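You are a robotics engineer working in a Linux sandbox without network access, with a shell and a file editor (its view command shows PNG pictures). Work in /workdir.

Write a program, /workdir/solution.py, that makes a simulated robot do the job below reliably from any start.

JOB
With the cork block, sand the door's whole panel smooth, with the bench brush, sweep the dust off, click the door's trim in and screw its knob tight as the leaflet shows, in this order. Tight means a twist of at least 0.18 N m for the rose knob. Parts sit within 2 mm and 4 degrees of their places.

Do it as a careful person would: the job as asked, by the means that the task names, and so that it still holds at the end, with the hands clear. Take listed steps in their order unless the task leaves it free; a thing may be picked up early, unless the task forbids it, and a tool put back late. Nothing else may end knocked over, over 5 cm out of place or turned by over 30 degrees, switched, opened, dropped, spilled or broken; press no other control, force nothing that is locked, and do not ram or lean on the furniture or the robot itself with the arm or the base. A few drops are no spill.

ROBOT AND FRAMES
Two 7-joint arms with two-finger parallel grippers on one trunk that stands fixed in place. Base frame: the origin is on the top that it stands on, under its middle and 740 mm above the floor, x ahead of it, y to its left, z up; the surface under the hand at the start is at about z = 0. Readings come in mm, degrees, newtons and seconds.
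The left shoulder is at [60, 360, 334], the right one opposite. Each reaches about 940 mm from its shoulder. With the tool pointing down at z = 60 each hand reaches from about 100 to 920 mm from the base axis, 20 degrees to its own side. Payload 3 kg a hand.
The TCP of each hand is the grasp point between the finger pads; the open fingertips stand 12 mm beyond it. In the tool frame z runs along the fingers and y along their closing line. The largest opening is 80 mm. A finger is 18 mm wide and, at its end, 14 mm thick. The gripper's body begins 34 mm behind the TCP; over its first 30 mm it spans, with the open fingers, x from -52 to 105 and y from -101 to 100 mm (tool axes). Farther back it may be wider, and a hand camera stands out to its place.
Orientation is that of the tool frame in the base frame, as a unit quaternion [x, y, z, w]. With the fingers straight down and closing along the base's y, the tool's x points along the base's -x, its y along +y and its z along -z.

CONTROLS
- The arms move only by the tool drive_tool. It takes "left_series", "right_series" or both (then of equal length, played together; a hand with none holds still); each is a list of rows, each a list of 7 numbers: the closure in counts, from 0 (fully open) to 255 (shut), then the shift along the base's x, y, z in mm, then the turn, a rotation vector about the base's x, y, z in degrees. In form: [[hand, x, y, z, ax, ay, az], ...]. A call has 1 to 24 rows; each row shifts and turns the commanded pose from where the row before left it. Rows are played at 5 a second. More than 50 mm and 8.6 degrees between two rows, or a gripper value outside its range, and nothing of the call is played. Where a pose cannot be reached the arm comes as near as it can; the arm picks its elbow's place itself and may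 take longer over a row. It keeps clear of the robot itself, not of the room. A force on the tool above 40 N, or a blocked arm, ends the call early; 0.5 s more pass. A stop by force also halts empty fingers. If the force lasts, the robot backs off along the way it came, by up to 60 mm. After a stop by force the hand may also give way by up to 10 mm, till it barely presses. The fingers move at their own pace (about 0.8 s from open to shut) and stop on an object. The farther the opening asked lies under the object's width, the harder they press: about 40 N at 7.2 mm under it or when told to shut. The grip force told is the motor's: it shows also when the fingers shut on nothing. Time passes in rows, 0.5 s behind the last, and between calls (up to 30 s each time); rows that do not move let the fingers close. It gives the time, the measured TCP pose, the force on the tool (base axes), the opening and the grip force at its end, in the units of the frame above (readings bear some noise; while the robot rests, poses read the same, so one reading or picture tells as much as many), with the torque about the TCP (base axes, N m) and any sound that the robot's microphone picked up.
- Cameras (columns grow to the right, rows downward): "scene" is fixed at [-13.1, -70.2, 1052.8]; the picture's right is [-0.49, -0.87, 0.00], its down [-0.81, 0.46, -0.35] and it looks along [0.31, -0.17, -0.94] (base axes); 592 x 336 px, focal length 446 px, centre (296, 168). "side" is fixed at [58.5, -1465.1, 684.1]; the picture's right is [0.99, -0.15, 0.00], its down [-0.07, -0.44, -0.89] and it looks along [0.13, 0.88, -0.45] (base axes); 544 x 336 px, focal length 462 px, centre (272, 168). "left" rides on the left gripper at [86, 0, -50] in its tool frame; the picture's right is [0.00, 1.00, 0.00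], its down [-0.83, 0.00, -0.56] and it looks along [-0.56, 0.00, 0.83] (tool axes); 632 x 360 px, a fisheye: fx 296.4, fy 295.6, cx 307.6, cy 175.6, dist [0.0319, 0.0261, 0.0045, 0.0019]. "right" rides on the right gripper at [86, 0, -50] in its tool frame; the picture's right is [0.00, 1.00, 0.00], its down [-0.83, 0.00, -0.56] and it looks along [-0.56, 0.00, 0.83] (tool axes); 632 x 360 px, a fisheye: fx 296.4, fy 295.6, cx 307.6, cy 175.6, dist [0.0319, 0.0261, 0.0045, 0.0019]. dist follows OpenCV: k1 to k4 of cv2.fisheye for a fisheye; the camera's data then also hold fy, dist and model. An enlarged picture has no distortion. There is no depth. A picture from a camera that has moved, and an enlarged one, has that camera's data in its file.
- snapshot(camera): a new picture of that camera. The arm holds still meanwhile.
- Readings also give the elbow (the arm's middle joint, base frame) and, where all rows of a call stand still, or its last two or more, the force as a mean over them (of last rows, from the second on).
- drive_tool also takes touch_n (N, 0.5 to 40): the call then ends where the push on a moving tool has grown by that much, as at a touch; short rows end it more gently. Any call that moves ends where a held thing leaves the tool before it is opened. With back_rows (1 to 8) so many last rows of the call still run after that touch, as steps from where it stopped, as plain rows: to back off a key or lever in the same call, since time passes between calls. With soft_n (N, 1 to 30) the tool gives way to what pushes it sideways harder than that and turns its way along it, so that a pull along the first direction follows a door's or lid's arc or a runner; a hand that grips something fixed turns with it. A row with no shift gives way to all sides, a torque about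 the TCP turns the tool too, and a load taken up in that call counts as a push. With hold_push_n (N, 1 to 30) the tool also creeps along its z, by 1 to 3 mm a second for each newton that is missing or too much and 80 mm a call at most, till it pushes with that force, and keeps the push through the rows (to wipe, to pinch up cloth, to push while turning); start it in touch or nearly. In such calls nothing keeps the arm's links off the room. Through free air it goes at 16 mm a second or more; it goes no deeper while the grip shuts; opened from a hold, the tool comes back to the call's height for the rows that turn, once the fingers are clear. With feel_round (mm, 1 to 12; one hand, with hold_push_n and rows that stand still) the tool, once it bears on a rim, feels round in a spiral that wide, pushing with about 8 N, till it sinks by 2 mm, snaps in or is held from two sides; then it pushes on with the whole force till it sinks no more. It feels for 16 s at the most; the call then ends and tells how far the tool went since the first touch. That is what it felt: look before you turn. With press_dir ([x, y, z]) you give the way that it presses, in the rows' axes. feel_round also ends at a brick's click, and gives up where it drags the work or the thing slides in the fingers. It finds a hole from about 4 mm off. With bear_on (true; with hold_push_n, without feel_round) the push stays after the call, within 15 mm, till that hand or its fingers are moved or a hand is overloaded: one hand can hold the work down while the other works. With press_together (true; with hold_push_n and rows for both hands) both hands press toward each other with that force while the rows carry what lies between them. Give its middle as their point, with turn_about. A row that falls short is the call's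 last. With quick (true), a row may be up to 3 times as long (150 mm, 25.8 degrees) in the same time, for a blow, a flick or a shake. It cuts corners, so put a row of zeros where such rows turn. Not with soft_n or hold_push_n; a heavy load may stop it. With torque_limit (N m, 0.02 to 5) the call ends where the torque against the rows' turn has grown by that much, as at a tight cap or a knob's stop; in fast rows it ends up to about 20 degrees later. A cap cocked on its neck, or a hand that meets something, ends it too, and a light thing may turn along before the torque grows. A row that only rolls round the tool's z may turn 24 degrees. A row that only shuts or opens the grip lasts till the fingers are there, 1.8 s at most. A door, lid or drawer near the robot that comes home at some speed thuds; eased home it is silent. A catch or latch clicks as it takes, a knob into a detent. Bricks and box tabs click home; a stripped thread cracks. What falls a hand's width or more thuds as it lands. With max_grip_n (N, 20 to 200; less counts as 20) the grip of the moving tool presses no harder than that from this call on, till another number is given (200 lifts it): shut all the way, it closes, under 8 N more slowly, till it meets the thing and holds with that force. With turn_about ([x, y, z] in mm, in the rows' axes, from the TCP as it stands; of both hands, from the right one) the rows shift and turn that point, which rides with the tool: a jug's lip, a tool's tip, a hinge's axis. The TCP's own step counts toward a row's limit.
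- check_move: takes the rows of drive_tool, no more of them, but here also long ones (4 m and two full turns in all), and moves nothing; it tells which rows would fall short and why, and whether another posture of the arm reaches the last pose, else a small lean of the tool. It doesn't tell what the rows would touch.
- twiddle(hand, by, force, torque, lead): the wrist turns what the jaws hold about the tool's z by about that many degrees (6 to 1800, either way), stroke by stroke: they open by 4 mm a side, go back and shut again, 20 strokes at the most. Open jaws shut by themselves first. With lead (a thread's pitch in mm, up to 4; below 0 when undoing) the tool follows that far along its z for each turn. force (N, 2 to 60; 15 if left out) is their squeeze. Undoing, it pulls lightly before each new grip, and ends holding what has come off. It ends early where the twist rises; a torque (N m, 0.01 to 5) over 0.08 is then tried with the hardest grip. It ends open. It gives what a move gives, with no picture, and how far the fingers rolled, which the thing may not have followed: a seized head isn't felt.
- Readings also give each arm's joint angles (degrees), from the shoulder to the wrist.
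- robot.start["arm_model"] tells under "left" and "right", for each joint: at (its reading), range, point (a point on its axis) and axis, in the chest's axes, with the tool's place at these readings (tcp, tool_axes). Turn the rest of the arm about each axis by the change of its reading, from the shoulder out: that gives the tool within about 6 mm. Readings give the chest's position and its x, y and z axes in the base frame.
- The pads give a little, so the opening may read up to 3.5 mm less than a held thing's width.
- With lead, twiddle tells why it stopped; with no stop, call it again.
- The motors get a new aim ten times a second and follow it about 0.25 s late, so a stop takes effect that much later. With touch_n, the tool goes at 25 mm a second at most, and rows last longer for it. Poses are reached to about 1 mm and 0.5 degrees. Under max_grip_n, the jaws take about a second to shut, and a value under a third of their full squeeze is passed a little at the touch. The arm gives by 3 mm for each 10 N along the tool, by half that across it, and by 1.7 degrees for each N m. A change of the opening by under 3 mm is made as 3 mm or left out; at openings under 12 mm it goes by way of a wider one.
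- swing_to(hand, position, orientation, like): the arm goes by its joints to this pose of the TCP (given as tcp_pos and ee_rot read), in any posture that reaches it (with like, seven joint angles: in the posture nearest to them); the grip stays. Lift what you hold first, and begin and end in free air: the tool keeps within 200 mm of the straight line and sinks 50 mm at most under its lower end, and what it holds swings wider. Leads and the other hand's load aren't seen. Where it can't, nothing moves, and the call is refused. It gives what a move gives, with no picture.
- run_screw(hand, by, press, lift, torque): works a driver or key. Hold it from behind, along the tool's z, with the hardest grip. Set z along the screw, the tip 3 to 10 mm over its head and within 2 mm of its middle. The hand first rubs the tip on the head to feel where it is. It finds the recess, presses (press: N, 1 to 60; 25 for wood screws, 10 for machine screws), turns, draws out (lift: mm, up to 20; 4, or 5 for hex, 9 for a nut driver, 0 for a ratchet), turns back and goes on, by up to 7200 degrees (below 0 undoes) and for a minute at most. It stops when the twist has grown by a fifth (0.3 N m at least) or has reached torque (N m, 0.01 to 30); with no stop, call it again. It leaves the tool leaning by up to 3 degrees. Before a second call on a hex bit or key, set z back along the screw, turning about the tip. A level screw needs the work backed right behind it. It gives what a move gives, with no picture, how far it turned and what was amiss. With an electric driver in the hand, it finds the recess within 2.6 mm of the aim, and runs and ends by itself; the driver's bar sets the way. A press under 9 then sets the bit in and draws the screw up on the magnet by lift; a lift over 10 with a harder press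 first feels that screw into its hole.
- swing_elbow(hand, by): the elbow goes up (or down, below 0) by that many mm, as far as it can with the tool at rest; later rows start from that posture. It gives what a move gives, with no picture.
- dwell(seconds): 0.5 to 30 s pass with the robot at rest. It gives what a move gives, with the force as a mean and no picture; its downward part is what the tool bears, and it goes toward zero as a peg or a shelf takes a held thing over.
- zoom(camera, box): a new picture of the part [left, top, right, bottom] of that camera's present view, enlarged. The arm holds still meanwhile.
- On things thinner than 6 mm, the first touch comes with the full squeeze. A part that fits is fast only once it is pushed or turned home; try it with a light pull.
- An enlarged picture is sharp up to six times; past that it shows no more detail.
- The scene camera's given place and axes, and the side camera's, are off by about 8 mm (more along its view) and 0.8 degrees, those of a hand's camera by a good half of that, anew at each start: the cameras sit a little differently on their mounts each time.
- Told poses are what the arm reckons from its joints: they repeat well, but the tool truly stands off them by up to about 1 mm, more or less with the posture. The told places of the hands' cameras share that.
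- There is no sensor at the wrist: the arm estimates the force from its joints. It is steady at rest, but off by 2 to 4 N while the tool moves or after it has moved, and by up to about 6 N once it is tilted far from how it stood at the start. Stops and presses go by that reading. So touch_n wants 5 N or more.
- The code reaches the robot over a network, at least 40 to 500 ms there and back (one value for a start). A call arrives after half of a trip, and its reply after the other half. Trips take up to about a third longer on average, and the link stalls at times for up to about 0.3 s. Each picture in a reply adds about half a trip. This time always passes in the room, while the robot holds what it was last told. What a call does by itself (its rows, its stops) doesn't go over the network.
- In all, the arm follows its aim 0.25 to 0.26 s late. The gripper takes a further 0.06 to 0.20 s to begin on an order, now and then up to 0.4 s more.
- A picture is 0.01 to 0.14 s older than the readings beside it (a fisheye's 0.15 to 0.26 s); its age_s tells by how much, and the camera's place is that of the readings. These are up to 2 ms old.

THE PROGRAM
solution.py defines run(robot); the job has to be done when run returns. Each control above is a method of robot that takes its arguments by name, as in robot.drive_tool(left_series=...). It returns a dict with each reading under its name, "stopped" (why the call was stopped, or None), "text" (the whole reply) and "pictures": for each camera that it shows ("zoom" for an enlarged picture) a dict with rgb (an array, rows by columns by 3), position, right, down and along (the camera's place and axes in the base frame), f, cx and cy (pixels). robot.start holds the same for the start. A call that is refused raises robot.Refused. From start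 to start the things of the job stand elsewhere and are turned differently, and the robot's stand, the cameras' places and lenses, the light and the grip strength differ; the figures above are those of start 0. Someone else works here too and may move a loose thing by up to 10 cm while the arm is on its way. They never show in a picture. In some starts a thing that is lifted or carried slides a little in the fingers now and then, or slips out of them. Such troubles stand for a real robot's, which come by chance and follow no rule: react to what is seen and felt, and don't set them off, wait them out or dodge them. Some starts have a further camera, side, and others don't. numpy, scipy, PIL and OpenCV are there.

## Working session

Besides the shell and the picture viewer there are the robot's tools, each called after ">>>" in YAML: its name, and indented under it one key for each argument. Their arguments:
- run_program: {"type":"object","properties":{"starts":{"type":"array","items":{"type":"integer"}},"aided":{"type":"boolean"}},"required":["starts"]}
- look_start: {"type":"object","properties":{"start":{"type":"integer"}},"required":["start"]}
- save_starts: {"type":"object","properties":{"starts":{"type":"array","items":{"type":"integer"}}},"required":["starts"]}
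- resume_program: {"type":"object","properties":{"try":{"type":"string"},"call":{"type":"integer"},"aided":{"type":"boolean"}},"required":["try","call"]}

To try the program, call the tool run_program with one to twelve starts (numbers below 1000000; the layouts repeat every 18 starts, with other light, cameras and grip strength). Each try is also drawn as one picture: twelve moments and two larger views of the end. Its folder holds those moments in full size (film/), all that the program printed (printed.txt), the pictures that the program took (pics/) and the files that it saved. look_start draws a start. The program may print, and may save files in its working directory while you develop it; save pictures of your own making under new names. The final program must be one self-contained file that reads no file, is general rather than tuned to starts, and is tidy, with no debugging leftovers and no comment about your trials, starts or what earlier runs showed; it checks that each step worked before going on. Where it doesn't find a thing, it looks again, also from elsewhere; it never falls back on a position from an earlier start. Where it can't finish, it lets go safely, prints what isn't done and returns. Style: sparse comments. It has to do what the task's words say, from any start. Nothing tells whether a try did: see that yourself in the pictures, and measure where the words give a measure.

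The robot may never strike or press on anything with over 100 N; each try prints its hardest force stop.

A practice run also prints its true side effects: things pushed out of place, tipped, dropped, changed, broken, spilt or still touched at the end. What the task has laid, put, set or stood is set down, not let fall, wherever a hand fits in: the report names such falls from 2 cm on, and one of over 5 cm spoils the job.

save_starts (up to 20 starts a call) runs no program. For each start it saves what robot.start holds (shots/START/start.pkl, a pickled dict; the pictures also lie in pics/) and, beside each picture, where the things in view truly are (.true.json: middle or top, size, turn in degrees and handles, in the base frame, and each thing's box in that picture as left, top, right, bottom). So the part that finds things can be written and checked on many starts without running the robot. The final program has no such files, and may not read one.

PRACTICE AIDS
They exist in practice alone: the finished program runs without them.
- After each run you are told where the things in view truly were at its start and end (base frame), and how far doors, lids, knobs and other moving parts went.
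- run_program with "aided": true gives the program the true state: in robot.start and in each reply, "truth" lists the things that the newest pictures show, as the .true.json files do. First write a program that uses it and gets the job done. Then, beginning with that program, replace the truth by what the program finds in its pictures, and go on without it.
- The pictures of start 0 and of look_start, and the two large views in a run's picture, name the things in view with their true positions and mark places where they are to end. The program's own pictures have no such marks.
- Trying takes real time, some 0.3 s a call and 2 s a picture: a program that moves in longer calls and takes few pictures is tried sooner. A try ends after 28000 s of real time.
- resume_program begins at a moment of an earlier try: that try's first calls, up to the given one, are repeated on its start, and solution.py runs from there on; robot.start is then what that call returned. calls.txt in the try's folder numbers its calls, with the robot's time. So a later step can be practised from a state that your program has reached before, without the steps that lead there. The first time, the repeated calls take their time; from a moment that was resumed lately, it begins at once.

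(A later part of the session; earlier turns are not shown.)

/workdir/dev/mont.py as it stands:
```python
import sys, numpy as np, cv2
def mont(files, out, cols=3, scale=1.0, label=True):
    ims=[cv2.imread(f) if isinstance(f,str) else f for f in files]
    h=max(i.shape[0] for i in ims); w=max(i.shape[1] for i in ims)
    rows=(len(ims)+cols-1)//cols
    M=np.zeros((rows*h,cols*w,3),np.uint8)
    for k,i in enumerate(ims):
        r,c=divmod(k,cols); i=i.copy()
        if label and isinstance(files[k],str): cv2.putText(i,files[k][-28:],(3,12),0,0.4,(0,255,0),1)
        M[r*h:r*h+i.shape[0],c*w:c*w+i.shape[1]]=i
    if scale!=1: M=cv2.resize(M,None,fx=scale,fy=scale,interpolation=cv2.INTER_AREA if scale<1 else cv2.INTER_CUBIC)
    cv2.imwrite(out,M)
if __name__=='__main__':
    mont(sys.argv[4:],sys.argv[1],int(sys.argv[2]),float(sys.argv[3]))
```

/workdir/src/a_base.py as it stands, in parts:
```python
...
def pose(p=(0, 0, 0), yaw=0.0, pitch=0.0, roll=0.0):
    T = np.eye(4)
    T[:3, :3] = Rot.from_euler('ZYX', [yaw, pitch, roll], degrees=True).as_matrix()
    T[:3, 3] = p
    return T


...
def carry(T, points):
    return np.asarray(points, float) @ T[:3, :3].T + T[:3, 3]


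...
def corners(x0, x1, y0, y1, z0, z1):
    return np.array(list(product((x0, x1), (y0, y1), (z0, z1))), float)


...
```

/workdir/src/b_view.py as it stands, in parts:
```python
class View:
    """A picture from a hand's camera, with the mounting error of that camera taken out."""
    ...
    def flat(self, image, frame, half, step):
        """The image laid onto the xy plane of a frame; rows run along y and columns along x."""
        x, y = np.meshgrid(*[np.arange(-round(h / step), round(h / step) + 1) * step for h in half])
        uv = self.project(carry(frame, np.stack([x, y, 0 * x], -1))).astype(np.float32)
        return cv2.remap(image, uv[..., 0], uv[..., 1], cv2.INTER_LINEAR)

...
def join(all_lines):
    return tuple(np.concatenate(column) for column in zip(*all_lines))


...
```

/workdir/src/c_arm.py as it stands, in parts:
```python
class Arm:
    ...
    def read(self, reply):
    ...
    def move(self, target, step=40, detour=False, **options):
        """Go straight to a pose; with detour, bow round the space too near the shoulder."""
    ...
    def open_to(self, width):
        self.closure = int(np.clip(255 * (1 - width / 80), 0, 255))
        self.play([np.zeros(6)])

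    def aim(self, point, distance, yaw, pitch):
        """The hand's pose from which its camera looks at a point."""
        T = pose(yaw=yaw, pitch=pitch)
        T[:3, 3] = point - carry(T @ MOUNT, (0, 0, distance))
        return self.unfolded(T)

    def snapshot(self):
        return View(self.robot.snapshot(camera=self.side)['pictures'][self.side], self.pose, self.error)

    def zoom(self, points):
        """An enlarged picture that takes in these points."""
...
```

>>> run_program:
  starts: [2,4,8,9,12,13,16,5]
  aided: true

```text
start 2: the program ran to its end; ended at 42 s after 33 calls; force stops 0; side effects: none; picture: runs/018_start2/film.png
truly, at the start (base frame, mm): cork block middle [289.0, -582.0, 20.0], turned 18.0 degrees; rough door paint middle [335.0, -284.0, 31.0], turned -90.0 degrees; bench brush middle [304.0, -669.0, 25.0], turned -5.0 degrees; door dust middle [335.0, -284.0, 31.0], turned -90.0 degrees; leaf backplate middle [421.0, -576.0, 6.0], turned -103.0 degrees; corner rose middle [293.0, 89.0, 10.0], turned -112.0 degrees; corner rose middle [378.0, 44.0, 10.0], turned -105.0 degrees; corner rose middle [521.0, 82.0, 10.0], turned -129.0 degrees; corner rose middle [441.0, 45.0, 10.0], turned -61.0 degrees; long beading strip middle [319.0, -77.0, 8.0], turned -4.0 degrees; long beading strip middle [395.0, -7.0, 8.0], turned -2.0 degrees; short beading strip middle [162.0, 25.0, 8.0], turned -102.0 degrees; short beading strip middle [202.0, -37.0, 8.0], turned -95.0 degrees; rose knob middle [505.0, -575.0, 33.0], turned -87.0 degrees; knob holder middle [505.0, -575.0, 13.0], turned -87.0 degrees; door leaflet middle [592.0, -255.0, 133.0], turned -93.0 degrees
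truly, at the end (base frame, mm): cork block middle [289.0, -582.0, 20.0], turned 18.0 degrees; rough door paint middle [335.0, -284.0, 31.0], turned -90.0 degrees; bench brush middle [304.0, -669.0, 25.0], turned -5.0 degrees; door dust middle [335.0, -284.0, 31.0], turned -90.0 degrees; leaf backplate middle [421.0, -576.0, 6.0], turned -103.0 degrees; corner rose middle [293.0, 89.0, 10.0], turned -112.0 degrees; corner rose middle [378.0, 44.0, 10.0], turned -105.0 degrees; corner rose middle [521.0, 82.0, 10.0], turned -129.0 degrees; corner rose middle [441.0, 45.0, 10.0], turned -61.0 degrees; long beading strip middle [319.0, -77.0, 8.0], turned -4.0 degrees; long beading strip middle [395.0, -7.0, 8.0], turned -2.0 degrees; short beading strip middle [162.0, 25.0, 8.0], turned -102.0 degrees; short beading strip middle [202.0, -37.0, 8.0], turned -95.0 degrees; rose knob middle [505.0, -575.0, 33.0], turned -87.0 degrees; thumb nut middle [365.0, 165.0, 7.0], turned 0.0 degrees; knob holder middle [505.0, -575.0, 13.0], turned -87.0 degrees
door 0.8857027292251587 [ 338. -285.   30.] [0. 0. 0.] 0.23802121600000004
right [ 335.17 -283.81   29.22] [-0.03 -0.03 -0.01] [ 1.82 -1.31  4.07 -0.03  0.06  0.61] 0.7179223699999999
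left [ 334.95 -283.89   29.13] [ 0.28 -0.02  0.02] [ 0.05  1.89 -4.98 -0.59  0.36 -0.16]

start 4: the program ran to its end; ended at 44 s after 33 calls; force stops 0; side effects: none; picture: runs/018_start4/film.png
truly, at the start (base frame, mm): cork block middle [178.0, -587.0, 20.0], turned 28.0 degrees; rough door paint middle [335.0, -284.0, 31.0], turned -90.0 degrees; bench brush middle [225.0, -677.0, 25.0], turned -6.0 degrees; door dust middle [335.0, -284.0, 31.0], turned -90.0 degrees; leaf backplate middle [534.0, -641.0, 6.0], turned -66.0 degrees; corner rose middle [369.0, 99.0, 10.0], turned -81.0 degrees; corner rose middle [503.0, 38.0, 10.0], turned -58.0 degrees; corner rose middle [489.0, 100.0, 10.0], turned -61.0 degrees; corner rose middle [427.0, -45.0, 10.0], turned -67.0 degrees; long beading strip middle [264.0, -78.0, 8.0], turned -3.0 degrees; long beading strip middle [292.0, -15.0, 8.0], turned 8.0 degrees; short beading strip middle [264.0, 36.0, 8.0], turned -88.0 degrees; short beading strip middle [239.0, 98.0, 8.0], turned -66.0 degrees; rose knob middle [569.0, -544.0, 33.0], turned -129.0 degrees; door leaflet middle [602.0, -209.0, 133.0], turned -90.0 degrees; knob holder middle [569.0, -544.0, 13.0], turned -129.0 degrees
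truly, at the end (base frame, mm): cork block middle [178.0, -587.0, 20.0], turned 28.0 degrees; rough door paint middle [335.0, -284.0, 31.0], turned -90.0 degrees; bench brush middle [225.0, -677.0, 25.0], turned -6.0 degrees; door dust middle [335.0, -284.0, 31.0], turned -90.0 degrees; leaf backplate middle [534.0, -641.0, 6.0], turned -66.0 degrees; corner rose middle [369.0, 99.0, 10.0], turned -81.0 degrees; corner rose middle [503.0, 38.0, 10.0], turned -58.0 degrees; corner rose middle [489.0, 100.0, 10.0], turned -61.0 degrees; corner rose middle [427.0, -45.0, 10.0], turned -67.0 degrees; long beading strip middle [264.0, -78.0, 8.0], turned -3.0 degrees; long beading strip middle [292.0, -15.0, 8.0], turned 8.0 degrees; short beading strip middle [264.0, 36.0, 8.0], turned -88.0 degrees; short beading strip middle [239.0, 98.0, 8.0], turned -66.0 degrees; rose knob middle [569.0, -544.0, 33.0], turned -129.0 degrees; thumb nut middle [365.0, 165.0, 7.0], turned 0.0 degrees; thumb nut middle [305.0, 165.0, 7.0], turned 0.0 degrees
door 0.8719857335090637 [ 335. -285.   30.] [0. 0. 0.] 0.186508648
right [ 334.69 -283.87   29.98] [ 0.01  0.05 -0.05] [-1.15  1.57 -6.97 -0.13  0.08  0.03] 0.6312222200000001
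left [ 334.26 -283.74   29.91] [ 0.24 -0.07  0.06] [ 2.88  1.18  4.23  0.17  0.07 -0.32]

start 8: the program ran to its end; ended at 44 s after 33 calls; force stops 0; side effects: none; picture: runs/018_start8/film.png
truly, at the start (base frame, mm): cork block middle [399.0, -558.0, 20.0], turned -2.0 degrees; rough door paint middle [335.0, -284.0, 31.0], turned -90.0 degrees; bench brush middle [298.0, -690.0, 25.0], turned 1.0 degrees; door dust middle [335.0, -284.0, 31.0], turned -90.0 degrees; leaf backplate middle [375.0, -636.0, 6.0], turned -91.0 degrees; corner rose middle [329.0, 65.0, 10.0], turned -93.0 degrees; corner rose middle [380.0, 41.0, 10.0], turned -107.0 degrees; corner rose middle [490.0, 133.0, 10.0], turned -132.0 degrees; corner rose middle [526.0, 34.0, 10.0], turned -61.0 degrees; long beading strip middle [317.0, -71.0, 8.0], turned 8.0 degrees; long beading strip middle [363.0, -6.0, 8.0], turned -3.0 degrees; short beading strip middle [179.0, 16.0, 8.0], turned -112.0 degrees; short beading strip middle [242.0, 94.0, 8.0], turned -89.0 degrees; rose knob middle [529.0, -581.0, 33.0], turned -117.0 degrees; door leaflet middle [570.0, -275.0, 133.0], turned -91.0 degrees; knob holder middle [529.0, -581.0, 13.0], turned -117.0 degrees
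truly, at the end (base frame, mm): cork block middle [399.0, -558.0, 20.0], turned -2.0 degrees; rough door paint middle [335.0, -284.0, 31.0], turned -90.0 degrees; bench brush middle [298.0, -690.0, 25.0], turned 1.0 degrees; door dust middle [335.0, -284.0, 31.0], turned -90.0 degrees; leaf backplate middle [375.0, -636.0, 6.0], turned -91.0 degrees; corner rose middle [329.0, 65.0, 10.0], turned -93.0 degrees; corner rose middle [380.0, 41.0, 10.0], turned -107.0 degrees; corner rose middle [490.0, 133.0, 10.0], turned -132.0 degrees; corner rose middle [526.0, 34.0, 10.0], turned -61.0 degrees; long beading strip middle [317.0, -71.0, 8.0], turned 8.0 degrees; long beading strip middle [363.0, -6.0, 8.0], turned -3.0 degrees; short beading strip middle [179.0, 16.0, 8.0], turned -112.0 degrees; short beading strip middle [242.0, 94.0, 8.0], turned -89.0 degrees; rose knob middle [529.0, -581.0, 33.0], turned -117.0 degrees; thumb nut middle [365.0, 165.0, 7.0], turned 0.0 degrees; thumb nut middle [305.0, 165.0, 7.0], turned 0.0 degrees
door 0.9040029048919678 [ 329. -279.   30.] [0. 0. 0.] 0.1860923929999999
right [ 334.92 -284.04   29.93] [ 0.2  -0.08 -0.11] [-1.67  4.65 -1.2   0.01 -0.59 -0.09] 0.697292077
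left [ 334.89 -284.02   29.96] [ 0.19  0.   -0.02] [ 1.86 -1.12  2.79 -0.18  0.31  0.07]

start 9: the program ran to its end; ended at 45 s after 33 calls; force stops 0; side effects: none; picture: runs/018_start9/film.png
truly, at the start (base frame, mm): cork block middle [309.0, -590.0, 20.0], turned 17.0 degrees; rough door paint middle [335.0, -284.0, 31.0], turned -90.0 degrees; bench brush middle [161.0, -609.0, 25.0], turned 29.0 degrees; door dust middle [335.0, -284.0, 31.0], turned -90.0 degrees; leaf backplate middle [561.0, -619.0, 6.0], turned -88.0 degrees; corner rose middle [404.0, 117.0, 10.0], turned -91.0 degrees; corner rose middle [353.0, 88.0, 10.0], turned -122.0 degrees; corner rose middle [532.0, 65.0, 10.0], turned -101.0 degrees; corner rose middle [519.0, 11.0, 10.0], turned -68.0 degrees; long beading strip middle [365.0, -73.0, 8.0], turned -5.0 degrees; long beading strip middle [346.0, -13.0, 8.0], turned 4.0 degrees; short beading strip middle [259.0, 36.0, 8.0], turned -92.0 degrees; short beading strip middle [244.0, 90.0, 8.0], turned -76.0 degrees; rose knob middle [496.0, -539.0, 33.0], turned -76.0 degrees; door leaflet middle [590.0, -245.0, 133.0], turned -96.0 degrees; knob holder middle [496.0, -539.0, 13.0], turned -76.0 degrees
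truly, at the end (base frame, mm): cork block middle [309.0, -590.0, 20.0], turned 17.0 degrees; rough door paint middle [335.0, -284.0, 31.0], turned -90.0 degrees; bench brush middle [161.0, -609.0, 25.0], turned 29.0 degrees; door dust middle [335.0, -284.0, 31.0], turned -90.0 degrees; leaf backplate middle [561.0, -619.0, 6.0], turned -88.0 degrees; corner rose middle [404.0, 117.0, 10.0], turned -91.0 degrees; corner rose middle [353.0, 88.0, 10.0], turned -122.0 degrees; corner rose middle [532.0, 65.0, 10.0], turned -101.0 degrees; corner rose middle [519.0, 11.0, 10.0], turned -68.0 degrees; long beading strip middle [365.0, -73.0, 8.0], turned -5.0 degrees; long beading strip middle [346.0, -13.0, 8.0], turned 4.0 degrees; short beading strip middle [259.0, 36.0, 8.0], turned -92.0 degrees; short beading strip middle [244.0, 90.0, 8.0], turned -76.0 degrees; rose knob middle [496.0, -539.0, 33.0], turned -76.0 degrees; thumb nut middle [365.0, 165.0, 7.0], turned 0.0 degrees; thumb nut middle [305.0, 165.0, 7.0], turned 0.0 degrees
door 0.8996742367744446 [ 329. -279.   30.] [0. 0. 0.] 0.19819155899999996
right [ 334.81 -284.39   29.53] [-0.04  0.03 -0.09] [-5.01  3.63  0.04  0.57  0.07  0.25] 0.7090660670000001
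left [ 334.68 -284.28   29.43] [-0.09 -0.01 -0.07] [-2.54 -3.18  2.81  0.09  0.38 -0.18]

start 12: the program ran to its end; ended at 46 s after 33 calls; force stops 0; side effects: none; picture: runs/018_start12/film.png
truly, at the start (base frame, mm): cork block middle [173.0, -580.0, 20.0], turned -4.0 degrees; rough door paint middle [335.0, -284.0, 31.0], turned -90.0 degrees; bench brush middle [291.0, -654.0, 25.0], turned 12.0 degrees; door dust middle [335.0, -284.0, 31.0], turned -90.0 degrees; leaf backplate middle [353.0, -556.0, 6.0], turned -72.0 degrees; corner rose middle [313.0, 52.0, 10.0], turned -96.0 degrees; corner rose middle [430.0, -13.0, 10.0], turned -97.0 degrees; corner rose middle [505.0, 104.0, 10.0], turned -60.0 degrees; corner rose middle [505.0, -18.0, 10.0], turned -76.0 degrees; long beading strip middle [344.0, -63.0, 8.0], turned 3.0 degrees; long beading strip middle [299.0, -4.0, 8.0], turned 3.0 degrees; short beading strip middle [189.0, 54.0, 8.0], turned -82.0 degrees; short beading strip middle [264.0, 126.0, 8.0], turned -95.0 degrees; rose knob middle [480.0, -562.0, 33.0], turned -91.0 degrees; door leaflet middle [576.0, -306.0, 133.0], turned -90.0 degrees; knob holder middle [480.0, -562.0, 13.0], turned -91.0 degrees
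truly, at the end (base frame, mm): cork block middle [173.0, -580.0, 20.0], turned -4.0 degrees; rough door paint middle [335.0, -284.0, 31.0], turned -90.0 degrees; bench brush middle [291.0, -654.0, 25.0], turned 12.0 degrees; door dust middle [335.0, -284.0, 31.0], turned -90.0 degrees; leaf backplate middle [353.0, -556.0, 6.0], turned -72.0 degrees; corner rose middle [313.0, 52.0, 10.0], turned -96.0 degrees; corner rose middle [430.0, -13.0, 10.0], turned -97.0 degrees; corner rose middle [505.0, 104.0, 10.0], turned -60.0 degrees; corner rose middle [505.0, -18.0, 10.0], turned -76.0 degrees; long beading strip middle [344.0, -63.0, 8.0], turned 3.0 degrees; long beading strip middle [299.0, -4.0, 8.0], turned 3.0 degrees; short beading strip middle [189.0, 54.0, 8.0], turned -82.0 degrees; short beading strip middle [264.0, 126.0, 8.0], turned -95.0 degrees; rose knob middle [480.0, -562.0, 33.0], turned -91.0 degrees; thumb nut middle [365.0, 165.0, 7.0], turned 0.0 degrees; knob holder middle [480.0, -562.0, 13.0], turned -91.0 degrees
door 0.8487603068351746 [ 332. -282.   30.] [0. 0. 0.] 0.19176390099999996
right [ 335.16 -283.54   29.16] [ 0.18 -0.06 -0.05] [-0.41 -0.05  8.16 -0.07  0.15 -0.05] 0.699655617
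left [ 335.13 -283.68   29.21] [0.16 0.   0.01] [ 4.05  0.54 -2.33 -0.57  0.08 -0.37]

start 13: the program ran to its end; ended at 44 s after 33 calls; force stops 0; side effects: none; picture: runs/018_start13/film.png
truly, at the start (base frame, mm): cork block middle [242.0, -591.0, 20.0], turned -5.0 degrees; rough door paint middle [335.0, -284.0, 31.0], turned -90.0 degrees; bench brush middle [405.0, -577.0, 25.0], turned 28.0 degrees; door dust middle [335.0, -284.0, 31.0], turned -90.0 degrees; leaf backplate middle [493.0, -676.0, 6.0], turned -98.0 degrees; corner rose middle [313.0, 97.0, 10.0], turned -107.0 degrees; corner rose middle [395.0, 70.0, 10.0], turned -121.0 degrees; corner rose middle [486.0, 106.0, 10.0], turned -100.0 degrees; corner rose middle [447.0, 44.0, 10.0], turned -92.0 degrees; long beading strip middle [367.0, -66.0, 8.0], turned 2.0 degrees; long beading strip middle [369.0, -18.0, 8.0], turned -8.0 degrees; short beading strip middle [174.0, 3.0, 8.0], turned -112.0 degrees; short beading strip middle [197.0, 61.0, 8.0], turned -90.0 degrees; rose knob middle [527.0, -487.0, 33.0], turned -99.0 degrees; door leaflet middle [587.0, -199.0, 133.0], turned -92.0 degrees; knob holder middle [527.0, -487.0, 13.0], turned -99.0 degrees
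truly, at the end (base frame, mm): cork block middle [242.0, -591.0, 20.0], turned -5.0 degrees; rough door paint middle [335.0, -284.0, 31.0], turned -90.0 degrees; bench brush middle [405.0, -577.0, 25.0], turned 28.0 degrees; door dust middle [335.0, -284.0, 31.0], turned -90.0 degrees; leaf backplate middle [493.0, -676.0, 6.0], turned -98.0 degrees; corner rose middle [313.0, 97.0, 10.0], turned -107.0 degrees; corner rose middle [395.0, 70.0, 10.0], turned -121.0 degrees; corner rose middle [486.0, 106.0, 10.0], turned -100.0 degrees; corner rose middle [447.0, 44.0, 10.0], turned -92.0 degrees; long beading strip middle [367.0, -66.0, 8.0], turned 2.0 degrees; long beading strip middle [369.0, -18.0, 8.0], turned -8.0 degrees; short beading strip middle [174.0, 3.0, 8.0], turned -112.0 degrees; short beading strip middle [197.0, 61.0, 8.0], turned -90.0 degrees; rose knob middle [527.0, -487.0, 33.0], turned -99.0 degrees; thumb nut middle [365.0, 165.0, 7.0], turned 0.0 degrees; thumb nut middle [305.0, 165.0, 7.0], turned 0.0 degrees
door 0.8603245615959167 [ 332. -282.   30.] [0. 0. 0.] 0.22077880399999994
right [ 334.77 -283.99   28.96] [-0.06  0.08 -0.  ] [-0.38 -2.13  6.6   0.34  0.07 -0.16] 0.725434804
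left [ 334.93 -283.53   28.99] [0.13 0.06 0.07] [-3.2  -1.15  4.86 -0.26  0.42 -0.42]

start 16: the program ran to its end; ended at 45 s after 33 calls; force stops 0; side effects: none; picture: runs/018_start16/film.png
truly, at the start (base frame, mm): cork block middle [307.0, -575.0, 20.0], turned -2.0 degrees; rough door paint middle [335.0, -284.0, 31.0], turned -90.0 degrees; bench brush middle [270.0, -669.0, 25.0], turned 14.0 degrees; door dust middle [335.0, -284.0, 31.0], turned -90.0 degrees; leaf backplate middle [520.0, -655.0, 6.0], turned -125.0 degrees; corner rose middle [375.0, 115.0, 10.0], turned -91.0 degrees; corner rose middle [390.0, 49.0, 10.0], turned -59.0 degrees; corner rose middle [554.0, 107.0, 10.0], turned -92.0 degrees; corner rose middle [544.0, 38.0, 10.0], turned -98.0 degrees; long beading strip middle [279.0, -75.0, 8.0], turned -4.0 degrees; long beading strip middle [386.0, -16.0, 8.0], turned -5.0 degrees; short beading strip middle [265.0, 42.0, 8.0], turned -94.0 degrees; short beading strip middle [258.0, 107.0, 8.0], turned -110.0 degrees; rose knob middle [413.0, -580.0, 33.0], turned -94.0 degrees; knob holder middle [413.0, -580.0, 13.0], turned -94.0 degrees; door leaflet middle [590.0, -367.0, 133.0], turned -88.0 degrees
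truly, at the end (base frame, mm): cork block middle [307.0, -575.0, 20.0], turned -2.0 degrees; rough door paint middle [335.0, -284.0, 31.0], turned -90.0 degrees; bench brush middle [270.0, -669.0, 25.0], turned 14.0 degrees; door dust middle [335.0, -284.0, 31.0], turned -90.0 degrees; leaf backplate middle [520.0, -655.0, 6.0], turned -125.0 degrees; corner rose middle [375.0, 115.0, 10.0], turned -91.0 degrees; corner rose middle [390.0, 49.0, 10.0], turned -59.0 degrees; corner rose middle [554.0, 107.0, 10.0], turned -92.0 degrees; corner rose middle [544.0, 38.0, 10.0], turned -98.0 degrees; long beading strip middle [279.0, -75.0, 8.0], turned -4.0 degrees; long beading strip middle [386.0, -16.0, 8.0], turned -5.0 degrees; short beading strip middle [265.0, 42.0, 8.0], turned -94.0 degrees; short beading strip middle [258.0, 107.0, 8.0], turned -110.0 degrees; rose knob middle [413.0, -580.0, 33.0], turned -94.0 degrees; knob holder middle [413.0, -580.0, 13.0], turned -94.0 degrees; thumb nut middle [365.0, 165.0, 7.0], turned 0.0 degrees
door 0.9153707027435303 [ 338. -288.   30.] [0. 0. 0.] 0.17466662300000002
right [ 334.76 -284.08   29.6 ] [ 0.05  0.07 -0.09] [ 2.73 -2.29 -0.02  0.17  0.18  0.28] 0.7076377879999999
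left [ 334.64 -284.29   29.44] [ 0.27  0.04 -0.01] [-2.11 -1.49 -1.99 -0.41 -0.2  -0.08]

start 5: the program ran to its end; ended at 50 s after 33 calls; force stops 0; side effects: none; picture: runs/018_start5/film.png
truly, at the start (base frame, mm): cork block middle [189.0, -558.0, 20.0], turned -6.0 degrees; rough door paint middle [335.0, -284.0, 31.0], turned -90.0 degrees; bench brush middle [192.0, -659.0, 25.0], turned -9.0 degrees; door dust middle [335.0, -284.0, 31.0], turned -90.0 degrees; leaf backplate middle [360.0, -608.0, 6.0], turned -80.0 degrees; corner rose middle [374.0, 106.0, 10.0], turned -70.0 degrees; corner rose middle [379.0, 51.0, 10.0], turned -84.0 degrees; corner rose middle [581.0, 73.0, 10.0], turned -65.0 degrees; corner rose middle [434.0, 41.0, 10.0], turned -115.0 degrees; long beading strip middle [297.0, -55.0, 8.0], turned 1.0 degrees; long beading strip middle [282.0, -14.0, 8.0], turned 2.0 degrees; short beading strip middle [166.0, 28.0, 8.0], turned -95.0 degrees; short beading strip middle [243.0, 92.0, 8.0], turned -98.0 degrees; rose knob middle [460.0, -581.0, 33.0], turned -88.0 degrees; door leaflet middle [580.0, -227.0, 133.0], turned -92.0 degrees; thumb nut middle [365.0, 165.0, 7.0], turned 0.0 degrees
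truly, at the end (base frame, mm): cork block middle [189.0, -558.0, 20.0], turned -6.0 degrees; rough door paint middle [335.0, -284.0, 31.0], turned -90.0 degrees; bench brush middle [192.0, -659.0, 25.0], turned -9.0 degrees; door dust middle [335.0, -284.0, 31.0], turned -90.0 degrees; leaf backplate middle [360.0, -608.0, 6.0], turned -80.0 degrees; corner rose middle [374.0, 106.0, 10.0], turned -70.0 degrees; corner rose middle [379.0, 51.0, 10.0], turned -84.0 degrees; corner rose middle [581.0, 73.0, 10.0], turned -65.0 degrees; corner rose middle [434.0, 41.0, 10.0], turned -115.0 degrees; long beading strip middle [297.0, -55.0, 8.0], turned 1.0 degrees; long beading strip middle [282.0, -14.0, 8.0], turned 2.0 degrees; short beading strip middle [166.0, 28.0, 8.0], turned -95.0 degrees; short beading strip middle [243.0, 92.0, 8.0], turned -98.0 degrees; rose knob middle [460.0, -581.0, 33.0], turned -88.0 degrees; knob holder middle [460.0, -581.0, 13.0], turned -88.0 degrees; thumb nut middle [365.0, 165.0, 7.0], turned 0.0 degrees
door 0.9221622347831726 [ 335. -288.   30.] [0. 0. 0.] 0.16008863400000006
right [ 334.45 -283.76   29.54] [-0.09  0.09 -0.01] [ 3.23 -0.64 -4.18 -0.09  0.2  -0.06] 0.6608550950000001
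left [ 334.   -283.82   29.56] [0.13 0.07 0.05] [-1.59  3.53 -0.8  -0.44  0.18 -0.  ]
```

```bash
cd /workdir; cat > dev/dv.py <<'EOF'
import sys, glob, pickle, json
import numpy as np, cv2
sys.path.insert(0, '/workdir/dev')
from mont import mont
exec(''.join(open(f).read() for f in sorted(glob.glob('/workdir/src/[a-y]_*.py'))))
np.set_printoptions(precision=2, suppress=True, linewidth=170)
RUNS = ['runs/017_start0', 'runs/017_start7'] + ['runs/018_start%d' % i for i in (2, 4, 8, 9, 12, 13, 16, 5)]
def cal(run): return pickle.load(open(run + '/cal.pkl', 'rb'))
def load(run, name):
    pic, hand = pickle.load(open(f'{run}/{name}.pkl', 'rb')); c = cal(run)
    return View(pic, hand, c[3] if name[0] == 'l' else c[2])
def truth(n):
    seen = {}
    for f in glob.glob(f'/workdir/shots/{n % 18}/pics/*.true.json'):
        d = json.load(open(f)); d = d if isinstance(d, list) else d.get('things', d)
        for t in d: seen[(t['name'], tuple(t['centre']))] = t
    return list(seen.values())
def bgr(v): return v.rgb[..., ::-1].copy()
EOF
cat > /tmp/a.py <<'EOF'
exec(open('dev/dv.py').read())
mont([bgr(load(r,n)) for n in ('ls','ts') for r in RUNS[2:5]],'dev/m1.png',3,0.8)
print([(load(RUNS[2],n).rgb.shape, load(RUNS[2],n).picture['f']) for n in ('lz','tz','rc1','rc2')])
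mont([bgr(load(r,n)) for n in ('lz','tz') for r in RUNS[5:8]],'dev/m2.png',3,0.8)
EOF
python3 /tmp/a.py
```

```text
[((632, 632, 3), 555.2), ((632, 632, 3), 462.7), ((632, 632, 3), 512.7), ((632, 632, 3), 391.2)]
```

View /workdir/dev/m1.png

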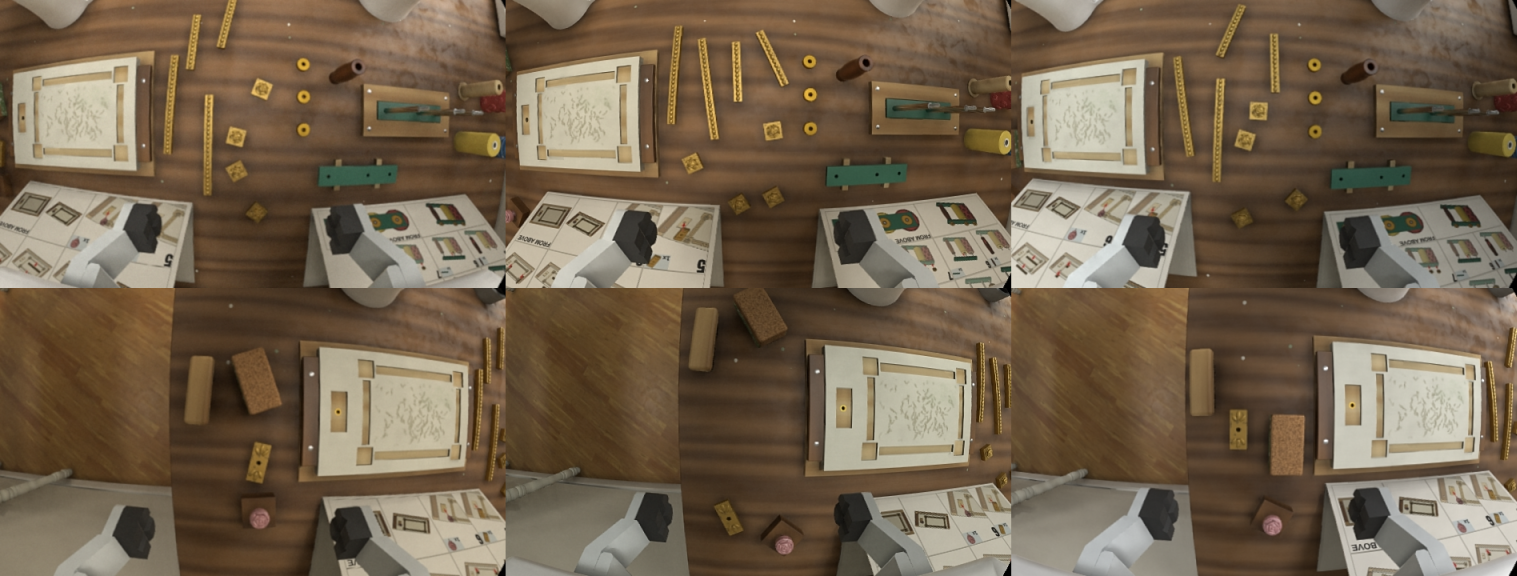

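View /workdir/dev/m2.png

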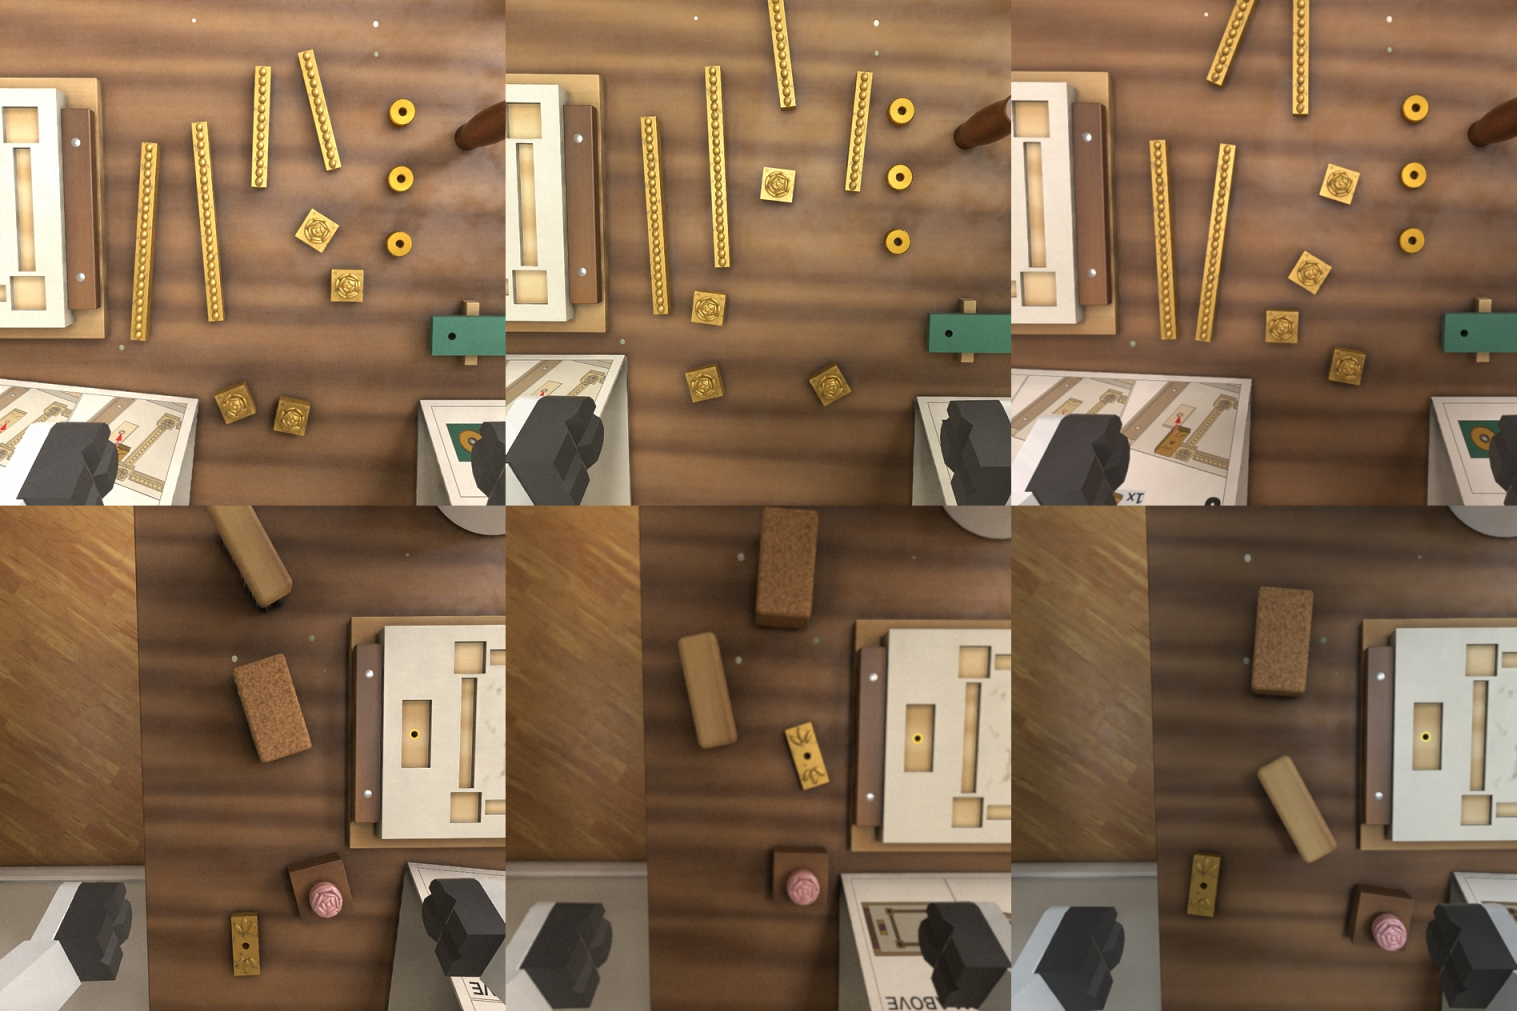

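```bash
cd /workdir; cat > /tmp/a.py <<'EOF'
exec(open('dev/dv.py').read())
def samp(v,T,half,z=None):
    im=v.flat(cv2.GaussianBlur(v.rgb,(0,0),1),T,half,1).reshape(-1,3).astype(float); im=im[im.sum(1)>0]+4
    if len(im)<10: return np.full(3,np.nan)
    return np.median(np.c_[np.log(im[:,0]/im[:,1]),np.log(im[:,1]/im[:,2]),np.log(im[:,1])],0)
rows={}
for r in RUNS:
    n=int(r.split('start')[1]); door=cal(r)[0]; out={}
    w=samp(load(r,'rc1'),door@pose((0,132,0)),(60,6)); wl=samp(load(r,'lc1'),door@pose((0,132,0)),(60,6))
    w[2]=wl[2]=0; out['white']=w; out['whiteL']=wl
    v=load(r,'tz'); l=load(r,'lz')
    out['table']=tb=samp(v,pose((350,-620,0)),(200,90))-w; out['tableL']=samp(l,pose((300,20,0)),(120,120))-wl
    w=w+[0,0,tb[2]]
    out['floor']=samp(v,pose((350,-780,0)),(100,30))-w
    out['white tz']=samp(v,door@pose((0,-187,0)),(60,5))-w
    out['pocket']=samp(v,door@pose((20,-163,-5)),(8,8))-w
    out['jig']=samp(v,door@pose((111,-150,-20)),(2,40))-w
    for t in truth(n):
        nm=t['name']; c=t['centre']
        if nm=='cork block': out[nm]=samp(v,pose((*c[:2],40),t['yaw']),(40,20))-w
        if nm=='bench brush': out[nm]=samp(v,pose((*c[:2],50),t['yaw']),(40,12))-w
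        if nm=='leaf backplate': out[nm]=samp(v,pose((*c[:2],10),t['yaw']+90),(30,12))-w
        if nm=='rose knob': out[nm]=samp(v,pose((*c[:2],52),0),(8,8))-w
        if nm=='corner rose': out[nm]=samp(l,pose((*c[:2],12),t['yaw']),(13,13))-wl-[0,0,out['tableL'][2]]
        if nm=='thumb nut': out[nm]=samp(l,pose((*c[:2],12),t['yaw']),(8,8))-wl-[0,0,out['tableL'][2]]
    for k,x in out.items(): rows.setdefault(k,[]).append(x)
for k,x in rows.items():
    x=np.array(x); print(f'{k:15s}',np.nanmin(x,0),np.nanmedian(x,0),np.nanmax(x,0))
EOF
python3 /tmp/a.py
```

```text
white           [0.   0.05 0.  ] [0.01 0.1  0.  ] [0.07 0.14 0.  ]
whiteL          [-0.01  0.08  0.  ] [0.03 0.11 0.  ] [0.08 0.15 0.  ]
table           [0.25 0.24 4.14] [0.26 0.25 4.26] [0.27 0.27 4.37]
tableL          [0.2  0.17 4.63] [0.21 0.18 4.76] [0.22 0.19 4.91]
floor           [0.22 0.25 0.26] [0.24 0.28 0.34] [0.25 0.31 0.38]
white tz        [-0.   -0.    1.07] [-0.   0.   1.1] [0.01 0.02 1.14]
pocket          [0.13 0.21 0.85] [0.13 0.23 0.89] [0.15 0.24 0.93]
jig             [0.04 0.04 0.33] [0.12 0.15 0.57] [0.18 0.23 1.04]
cork block      [0.27 0.32 0.15] [0.28 0.33 0.38] [0.29 0.34 0.46]
bench brush     [0.18 0.3  0.46] [0.2  0.32 0.52] [0.21 0.34 0.66]
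leaf backplate  [0.19 0.54 0.27] [0.23 0.63 0.39] [0.24 0.63 0.82]
corner rose     [ 0.17  0.53 -0.15] [0.19 0.57 0.15] [0.23 0.63 0.29]
rose knob       [ 0.27 -0.08  0.54] [ 0.29 -0.07  0.63] [ 0.3  -0.06  0.71]
thumb nut       [0.2  0.93 0.42] [0.2  0.93 0.42] [0.2  0.93 0.42]
```

```bash
cd /workdir; cat > /tmp/a.py <<'EOF'
exec(open('dev/dv.py').read())
ims=[]
for r in (RUNS[1],RUNS[3],RUNS[5],RUNS[7]):
    v=load(r,'tz'); L=np.log(cv2.GaussianBlur(v.rgb.astype(np.float32),(0,0),1.5)+4)
    Y=2*L[...,1]-L[...,0]-L[...,2]; Y-=np.median(Y)
    g=np.log(v.rgb.astype(np.float32).sum(2)+10); hp=cv2.GaussianBlur(g,(0,0),0.8)-cv2.GaussianBlur(g,(0,0),2); tex=cv2.medianBlur(np.clip(cv2.GaussianBlur(abs(hp),(0,0),1.5)*6000,0,255).astype(np.uint8),9)
    S=L[...,0]-L[...,2]; S-=np.median(S)
    f=lambda a: cv2.cvtColor(np.clip(a,0,255).astype(np.uint8),cv2.COLOR_GRAY2BGR)
    ims+=[bgr(v),f(80+Y*1000),f(tex),f(128+S*500)]
mont(ims,'dev/m1.png',4,0.5)
EOF
python3 /tmp/a.py
```

```text
(no output)
```

View /workdir/dev/m1.png

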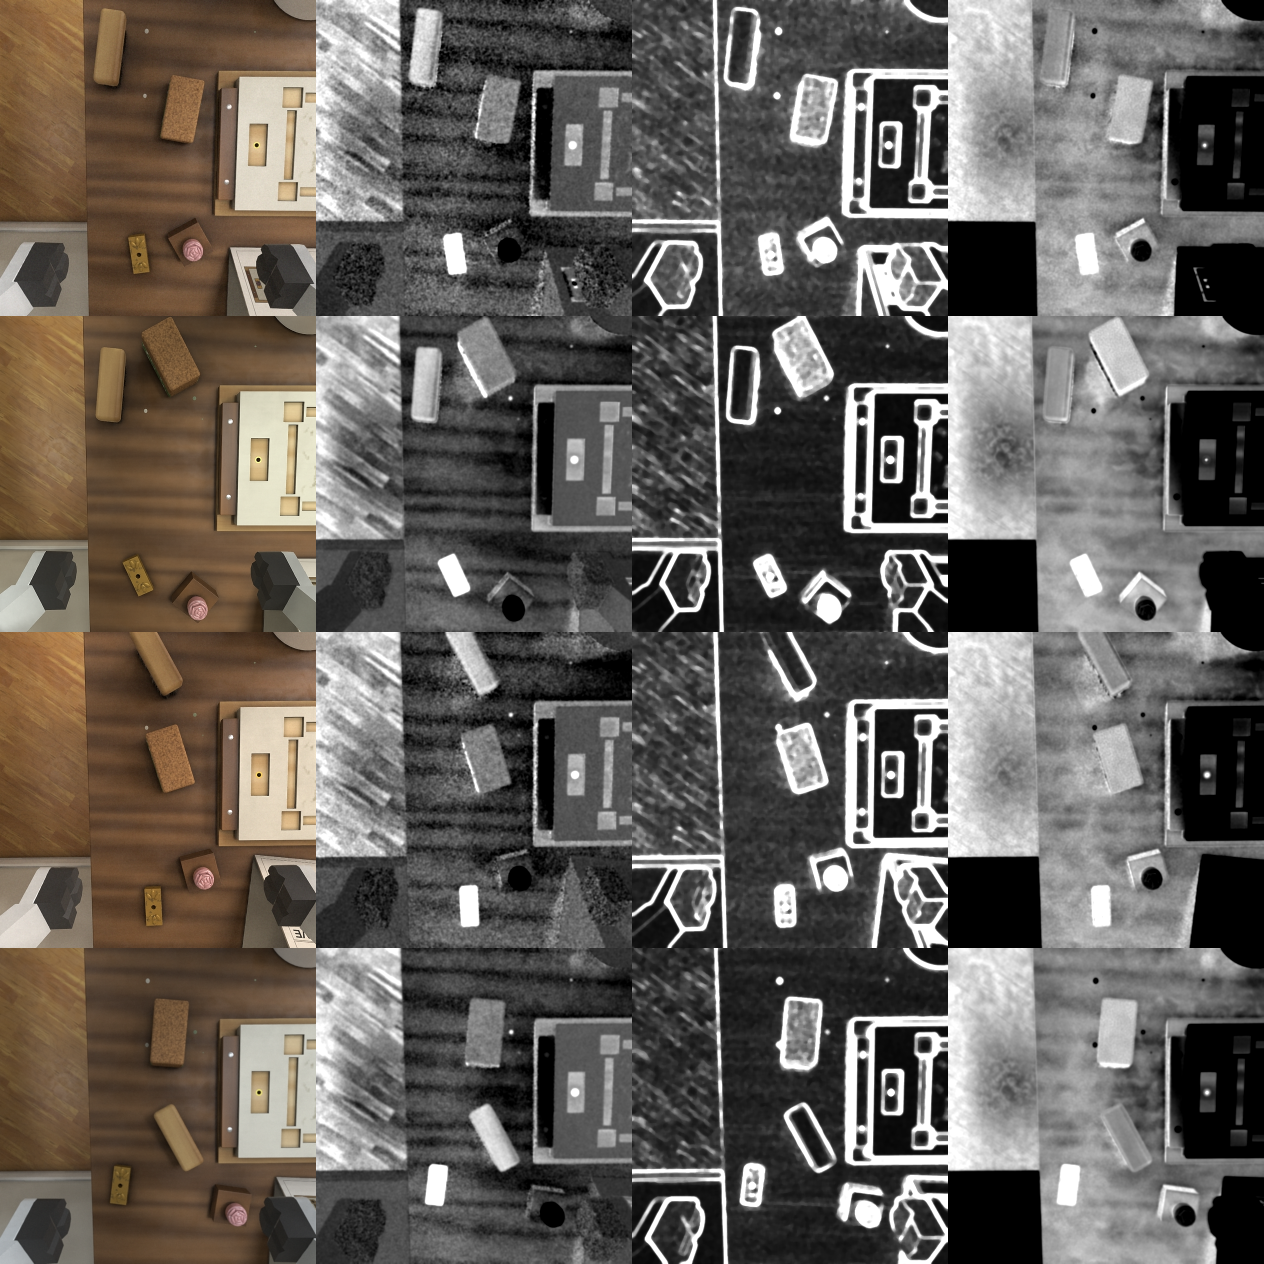

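```bash
cd /workdir; cat > /tmp/tail.py <<'EOF'

import pickle, time
def keep(name, view):
    pickle.dump((view.picture, view.hand), open(name + '.pkl', 'wb'))
def run(robot):
    L, R = Arm(robot, 'left'), Arm(robot, 'right')
    L.error = np.array([-3.68, 1.34, -0.92, -0.55, 0.1, -0.09])
    for a in (L, R):
        T = a.pose.copy(); T[2, 3] = 360; a.move(T)
    R.move(pose((420, -330, 260), 0, 0), detour=True)
    L.move(pose((420, 60, 330), -90, -45), detour=True)
    hs = []
    for i, (yaw, w) in enumerate(((0, 40), (-90, 40), (90, 80))):
        R.move(pose((420, -330, 260), yaw, 0)); R.open_to(w)
        keep('l%d' % i, L.zoom(carry(R.pose, corners(-150, 150, -150, 150, -20, 280)))); hs.append(R.pose)
    R.move(pose((330, -640, 320), -30, 20), detour=True)
    L.move(L.aim((150, 0, 0), 400, -90, 30), detour=True); keep('lp', L.snapshot())
    pickle.dump((hs, None, R.error, L.error), open('cal.pkl', 'wb'))
EOF
cat src/a_base.py src/b_view.py src/c_arm.py /tmp/tail.py > solution.py
```

```text
(no output)
```

>>> run_program:
  starts: [0]
  aided: true

```text
start 0: the program ran to its end; ended at 28 s after 17 calls; force stops 0; side effects: none; picture: runs/019_start0/film.png
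truly, at the start (base frame, mm): cork block middle [285.0, -575.0, 20.0], turned 10.0 degrees; rough door paint middle [335.0, -284.0, 31.0], turned -90.0 degrees; bench brush middle [218.0, -677.0, 25.0], turned -18.0 degrees; door dust middle [335.0, -284.0, 31.0], turned -90.0 degrees; leaf backplate middle [346.0, -671.0, 6.0], turned -82.0 degrees; corner rose middle [345.0, 103.0, 10.0], turned -61.0 degrees; corner rose middle [358.0, 31.0, 10.0], turned -85.0 degrees; corner rose middle [562.0, 47.0, 10.0], turned -117.0 degrees; corner rose middle [448.0, 72.0, 10.0], turned -59.0 degrees; long beading strip middle [421.0, -60.0, 8.0], turned -3.0 degrees; long beading strip middle [334.0, -18.0, 8.0], turned 4.0 degrees; short beading strip middle [261.0, 24.0, 8.0], turned -86.0 degrees; short beading strip middle [233.0, 80.0, 8.0], turned -64.0 degrees; rose knob middle [409.0, -561.0, 33.0], turned -90.0 degrees; door leaflet middle [585.0, -343.0, 133.0], turned -92.0 degrees; knob holder middle [409.0, -561.0, 13.0], turned -90.0 degrees
truly, at the end (base frame, mm): cork block middle [285.0, -575.0, 20.0], turned 10.0 degrees; rough door paint middle [335.0, -284.0, 31.0], turned -90.0 degrees; bench brush middle [218.0, -677.0, 25.0], turned -18.0 degrees; door dust middle [335.0, -284.0, 31.0], turned -90.0 degrees; leaf backplate middle [346.0, -671.0, 6.0], turned -82.0 degrees; corner rose middle [345.0, 103.0, 10.0], turned -61.0 degrees; corner rose middle [358.0, 31.0, 10.0], turned -85.0 degrees; corner rose middle [562.0, 47.0, 10.0], turned -117.0 degrees; corner rose middle [448.0, 72.0, 10.0], turned -59.0 degrees; long beading strip middle [421.0, -60.0, 8.0], turned -3.0 degrees; long beading strip middle [334.0, -18.0, 8.0], turned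 4.0 degrees; short beading strip middle [261.0, 24.0, 8.0], turned -86.0 degrees; short beading strip middle [233.0, 80.0, 8.0], turned -64.0 degrees; rose knob middle [409.0, -561.0, 33.0], turned -90.0 degrees; knob holder middle [409.0, -561.0, 13.0], turned -90.0 degrees; thumb nut middle [245.0, 165.0, 7.0], turned 0.0 degrees
```

```bash
cd /workdir; cat > /tmp/a.py <<'EOF'
exec(open('dev/dv.py').read())
r='runs/019_start0'; hs=cal(r)[0]; ims=[]
for i in range(3):
    v=load(r,'l%d'%i)
    F=hs[i]@pose((0,0,110),(0,90,90)[i],0,90)
    im=v.flat(v.rgb,F,(130,140),0.5)[::-1,:,::-1].copy()
    for x in range(-120,121,20):
        cv2.line(im,(260+2*x,0),(260+2*x,560),(0,255,0) if x==0 else (90,160,90),1); cv2.putText(im,str(x),(250+2*x,555),0,0.35,(0,0,255))
    for z in range(-20,251,20):
        cv2.line(im,(0,500-2*z),(520,500-2*z),(0,255,0) if z==0 else (90,160,90),1); cv2.putText(im,str(z),(0,498-2*z),0,0.35,(0,0,255))
    ims.append(im); print(v.frame[:3,3])
mont(ims,'dev/m1.png',3,1)
v=load(r,'lp'); im=v.flat(v.rgb,pose((150,0,0)),(250,250),1)[...,::-1].copy()
for x in range(-100,401,50): cv2.putText(im,str(x),(x+100,10),0,0.35,(0,255,0)); cv2.line(im,(x+100,0),(x+100,15),(0,255,0))
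for y in range(-250,251,50): cv2.putText(im,str(y),(0,y+250),0,0.35,(0,255,0))
mont([im,bgr(v)],'dev/m2.png',2,1)
EOF
python3 /tmp/a.py
```

```text
[416.09 156.29 306.39]
[416.09 156.29 306.39]
[416.09 156.29 306.39]
```

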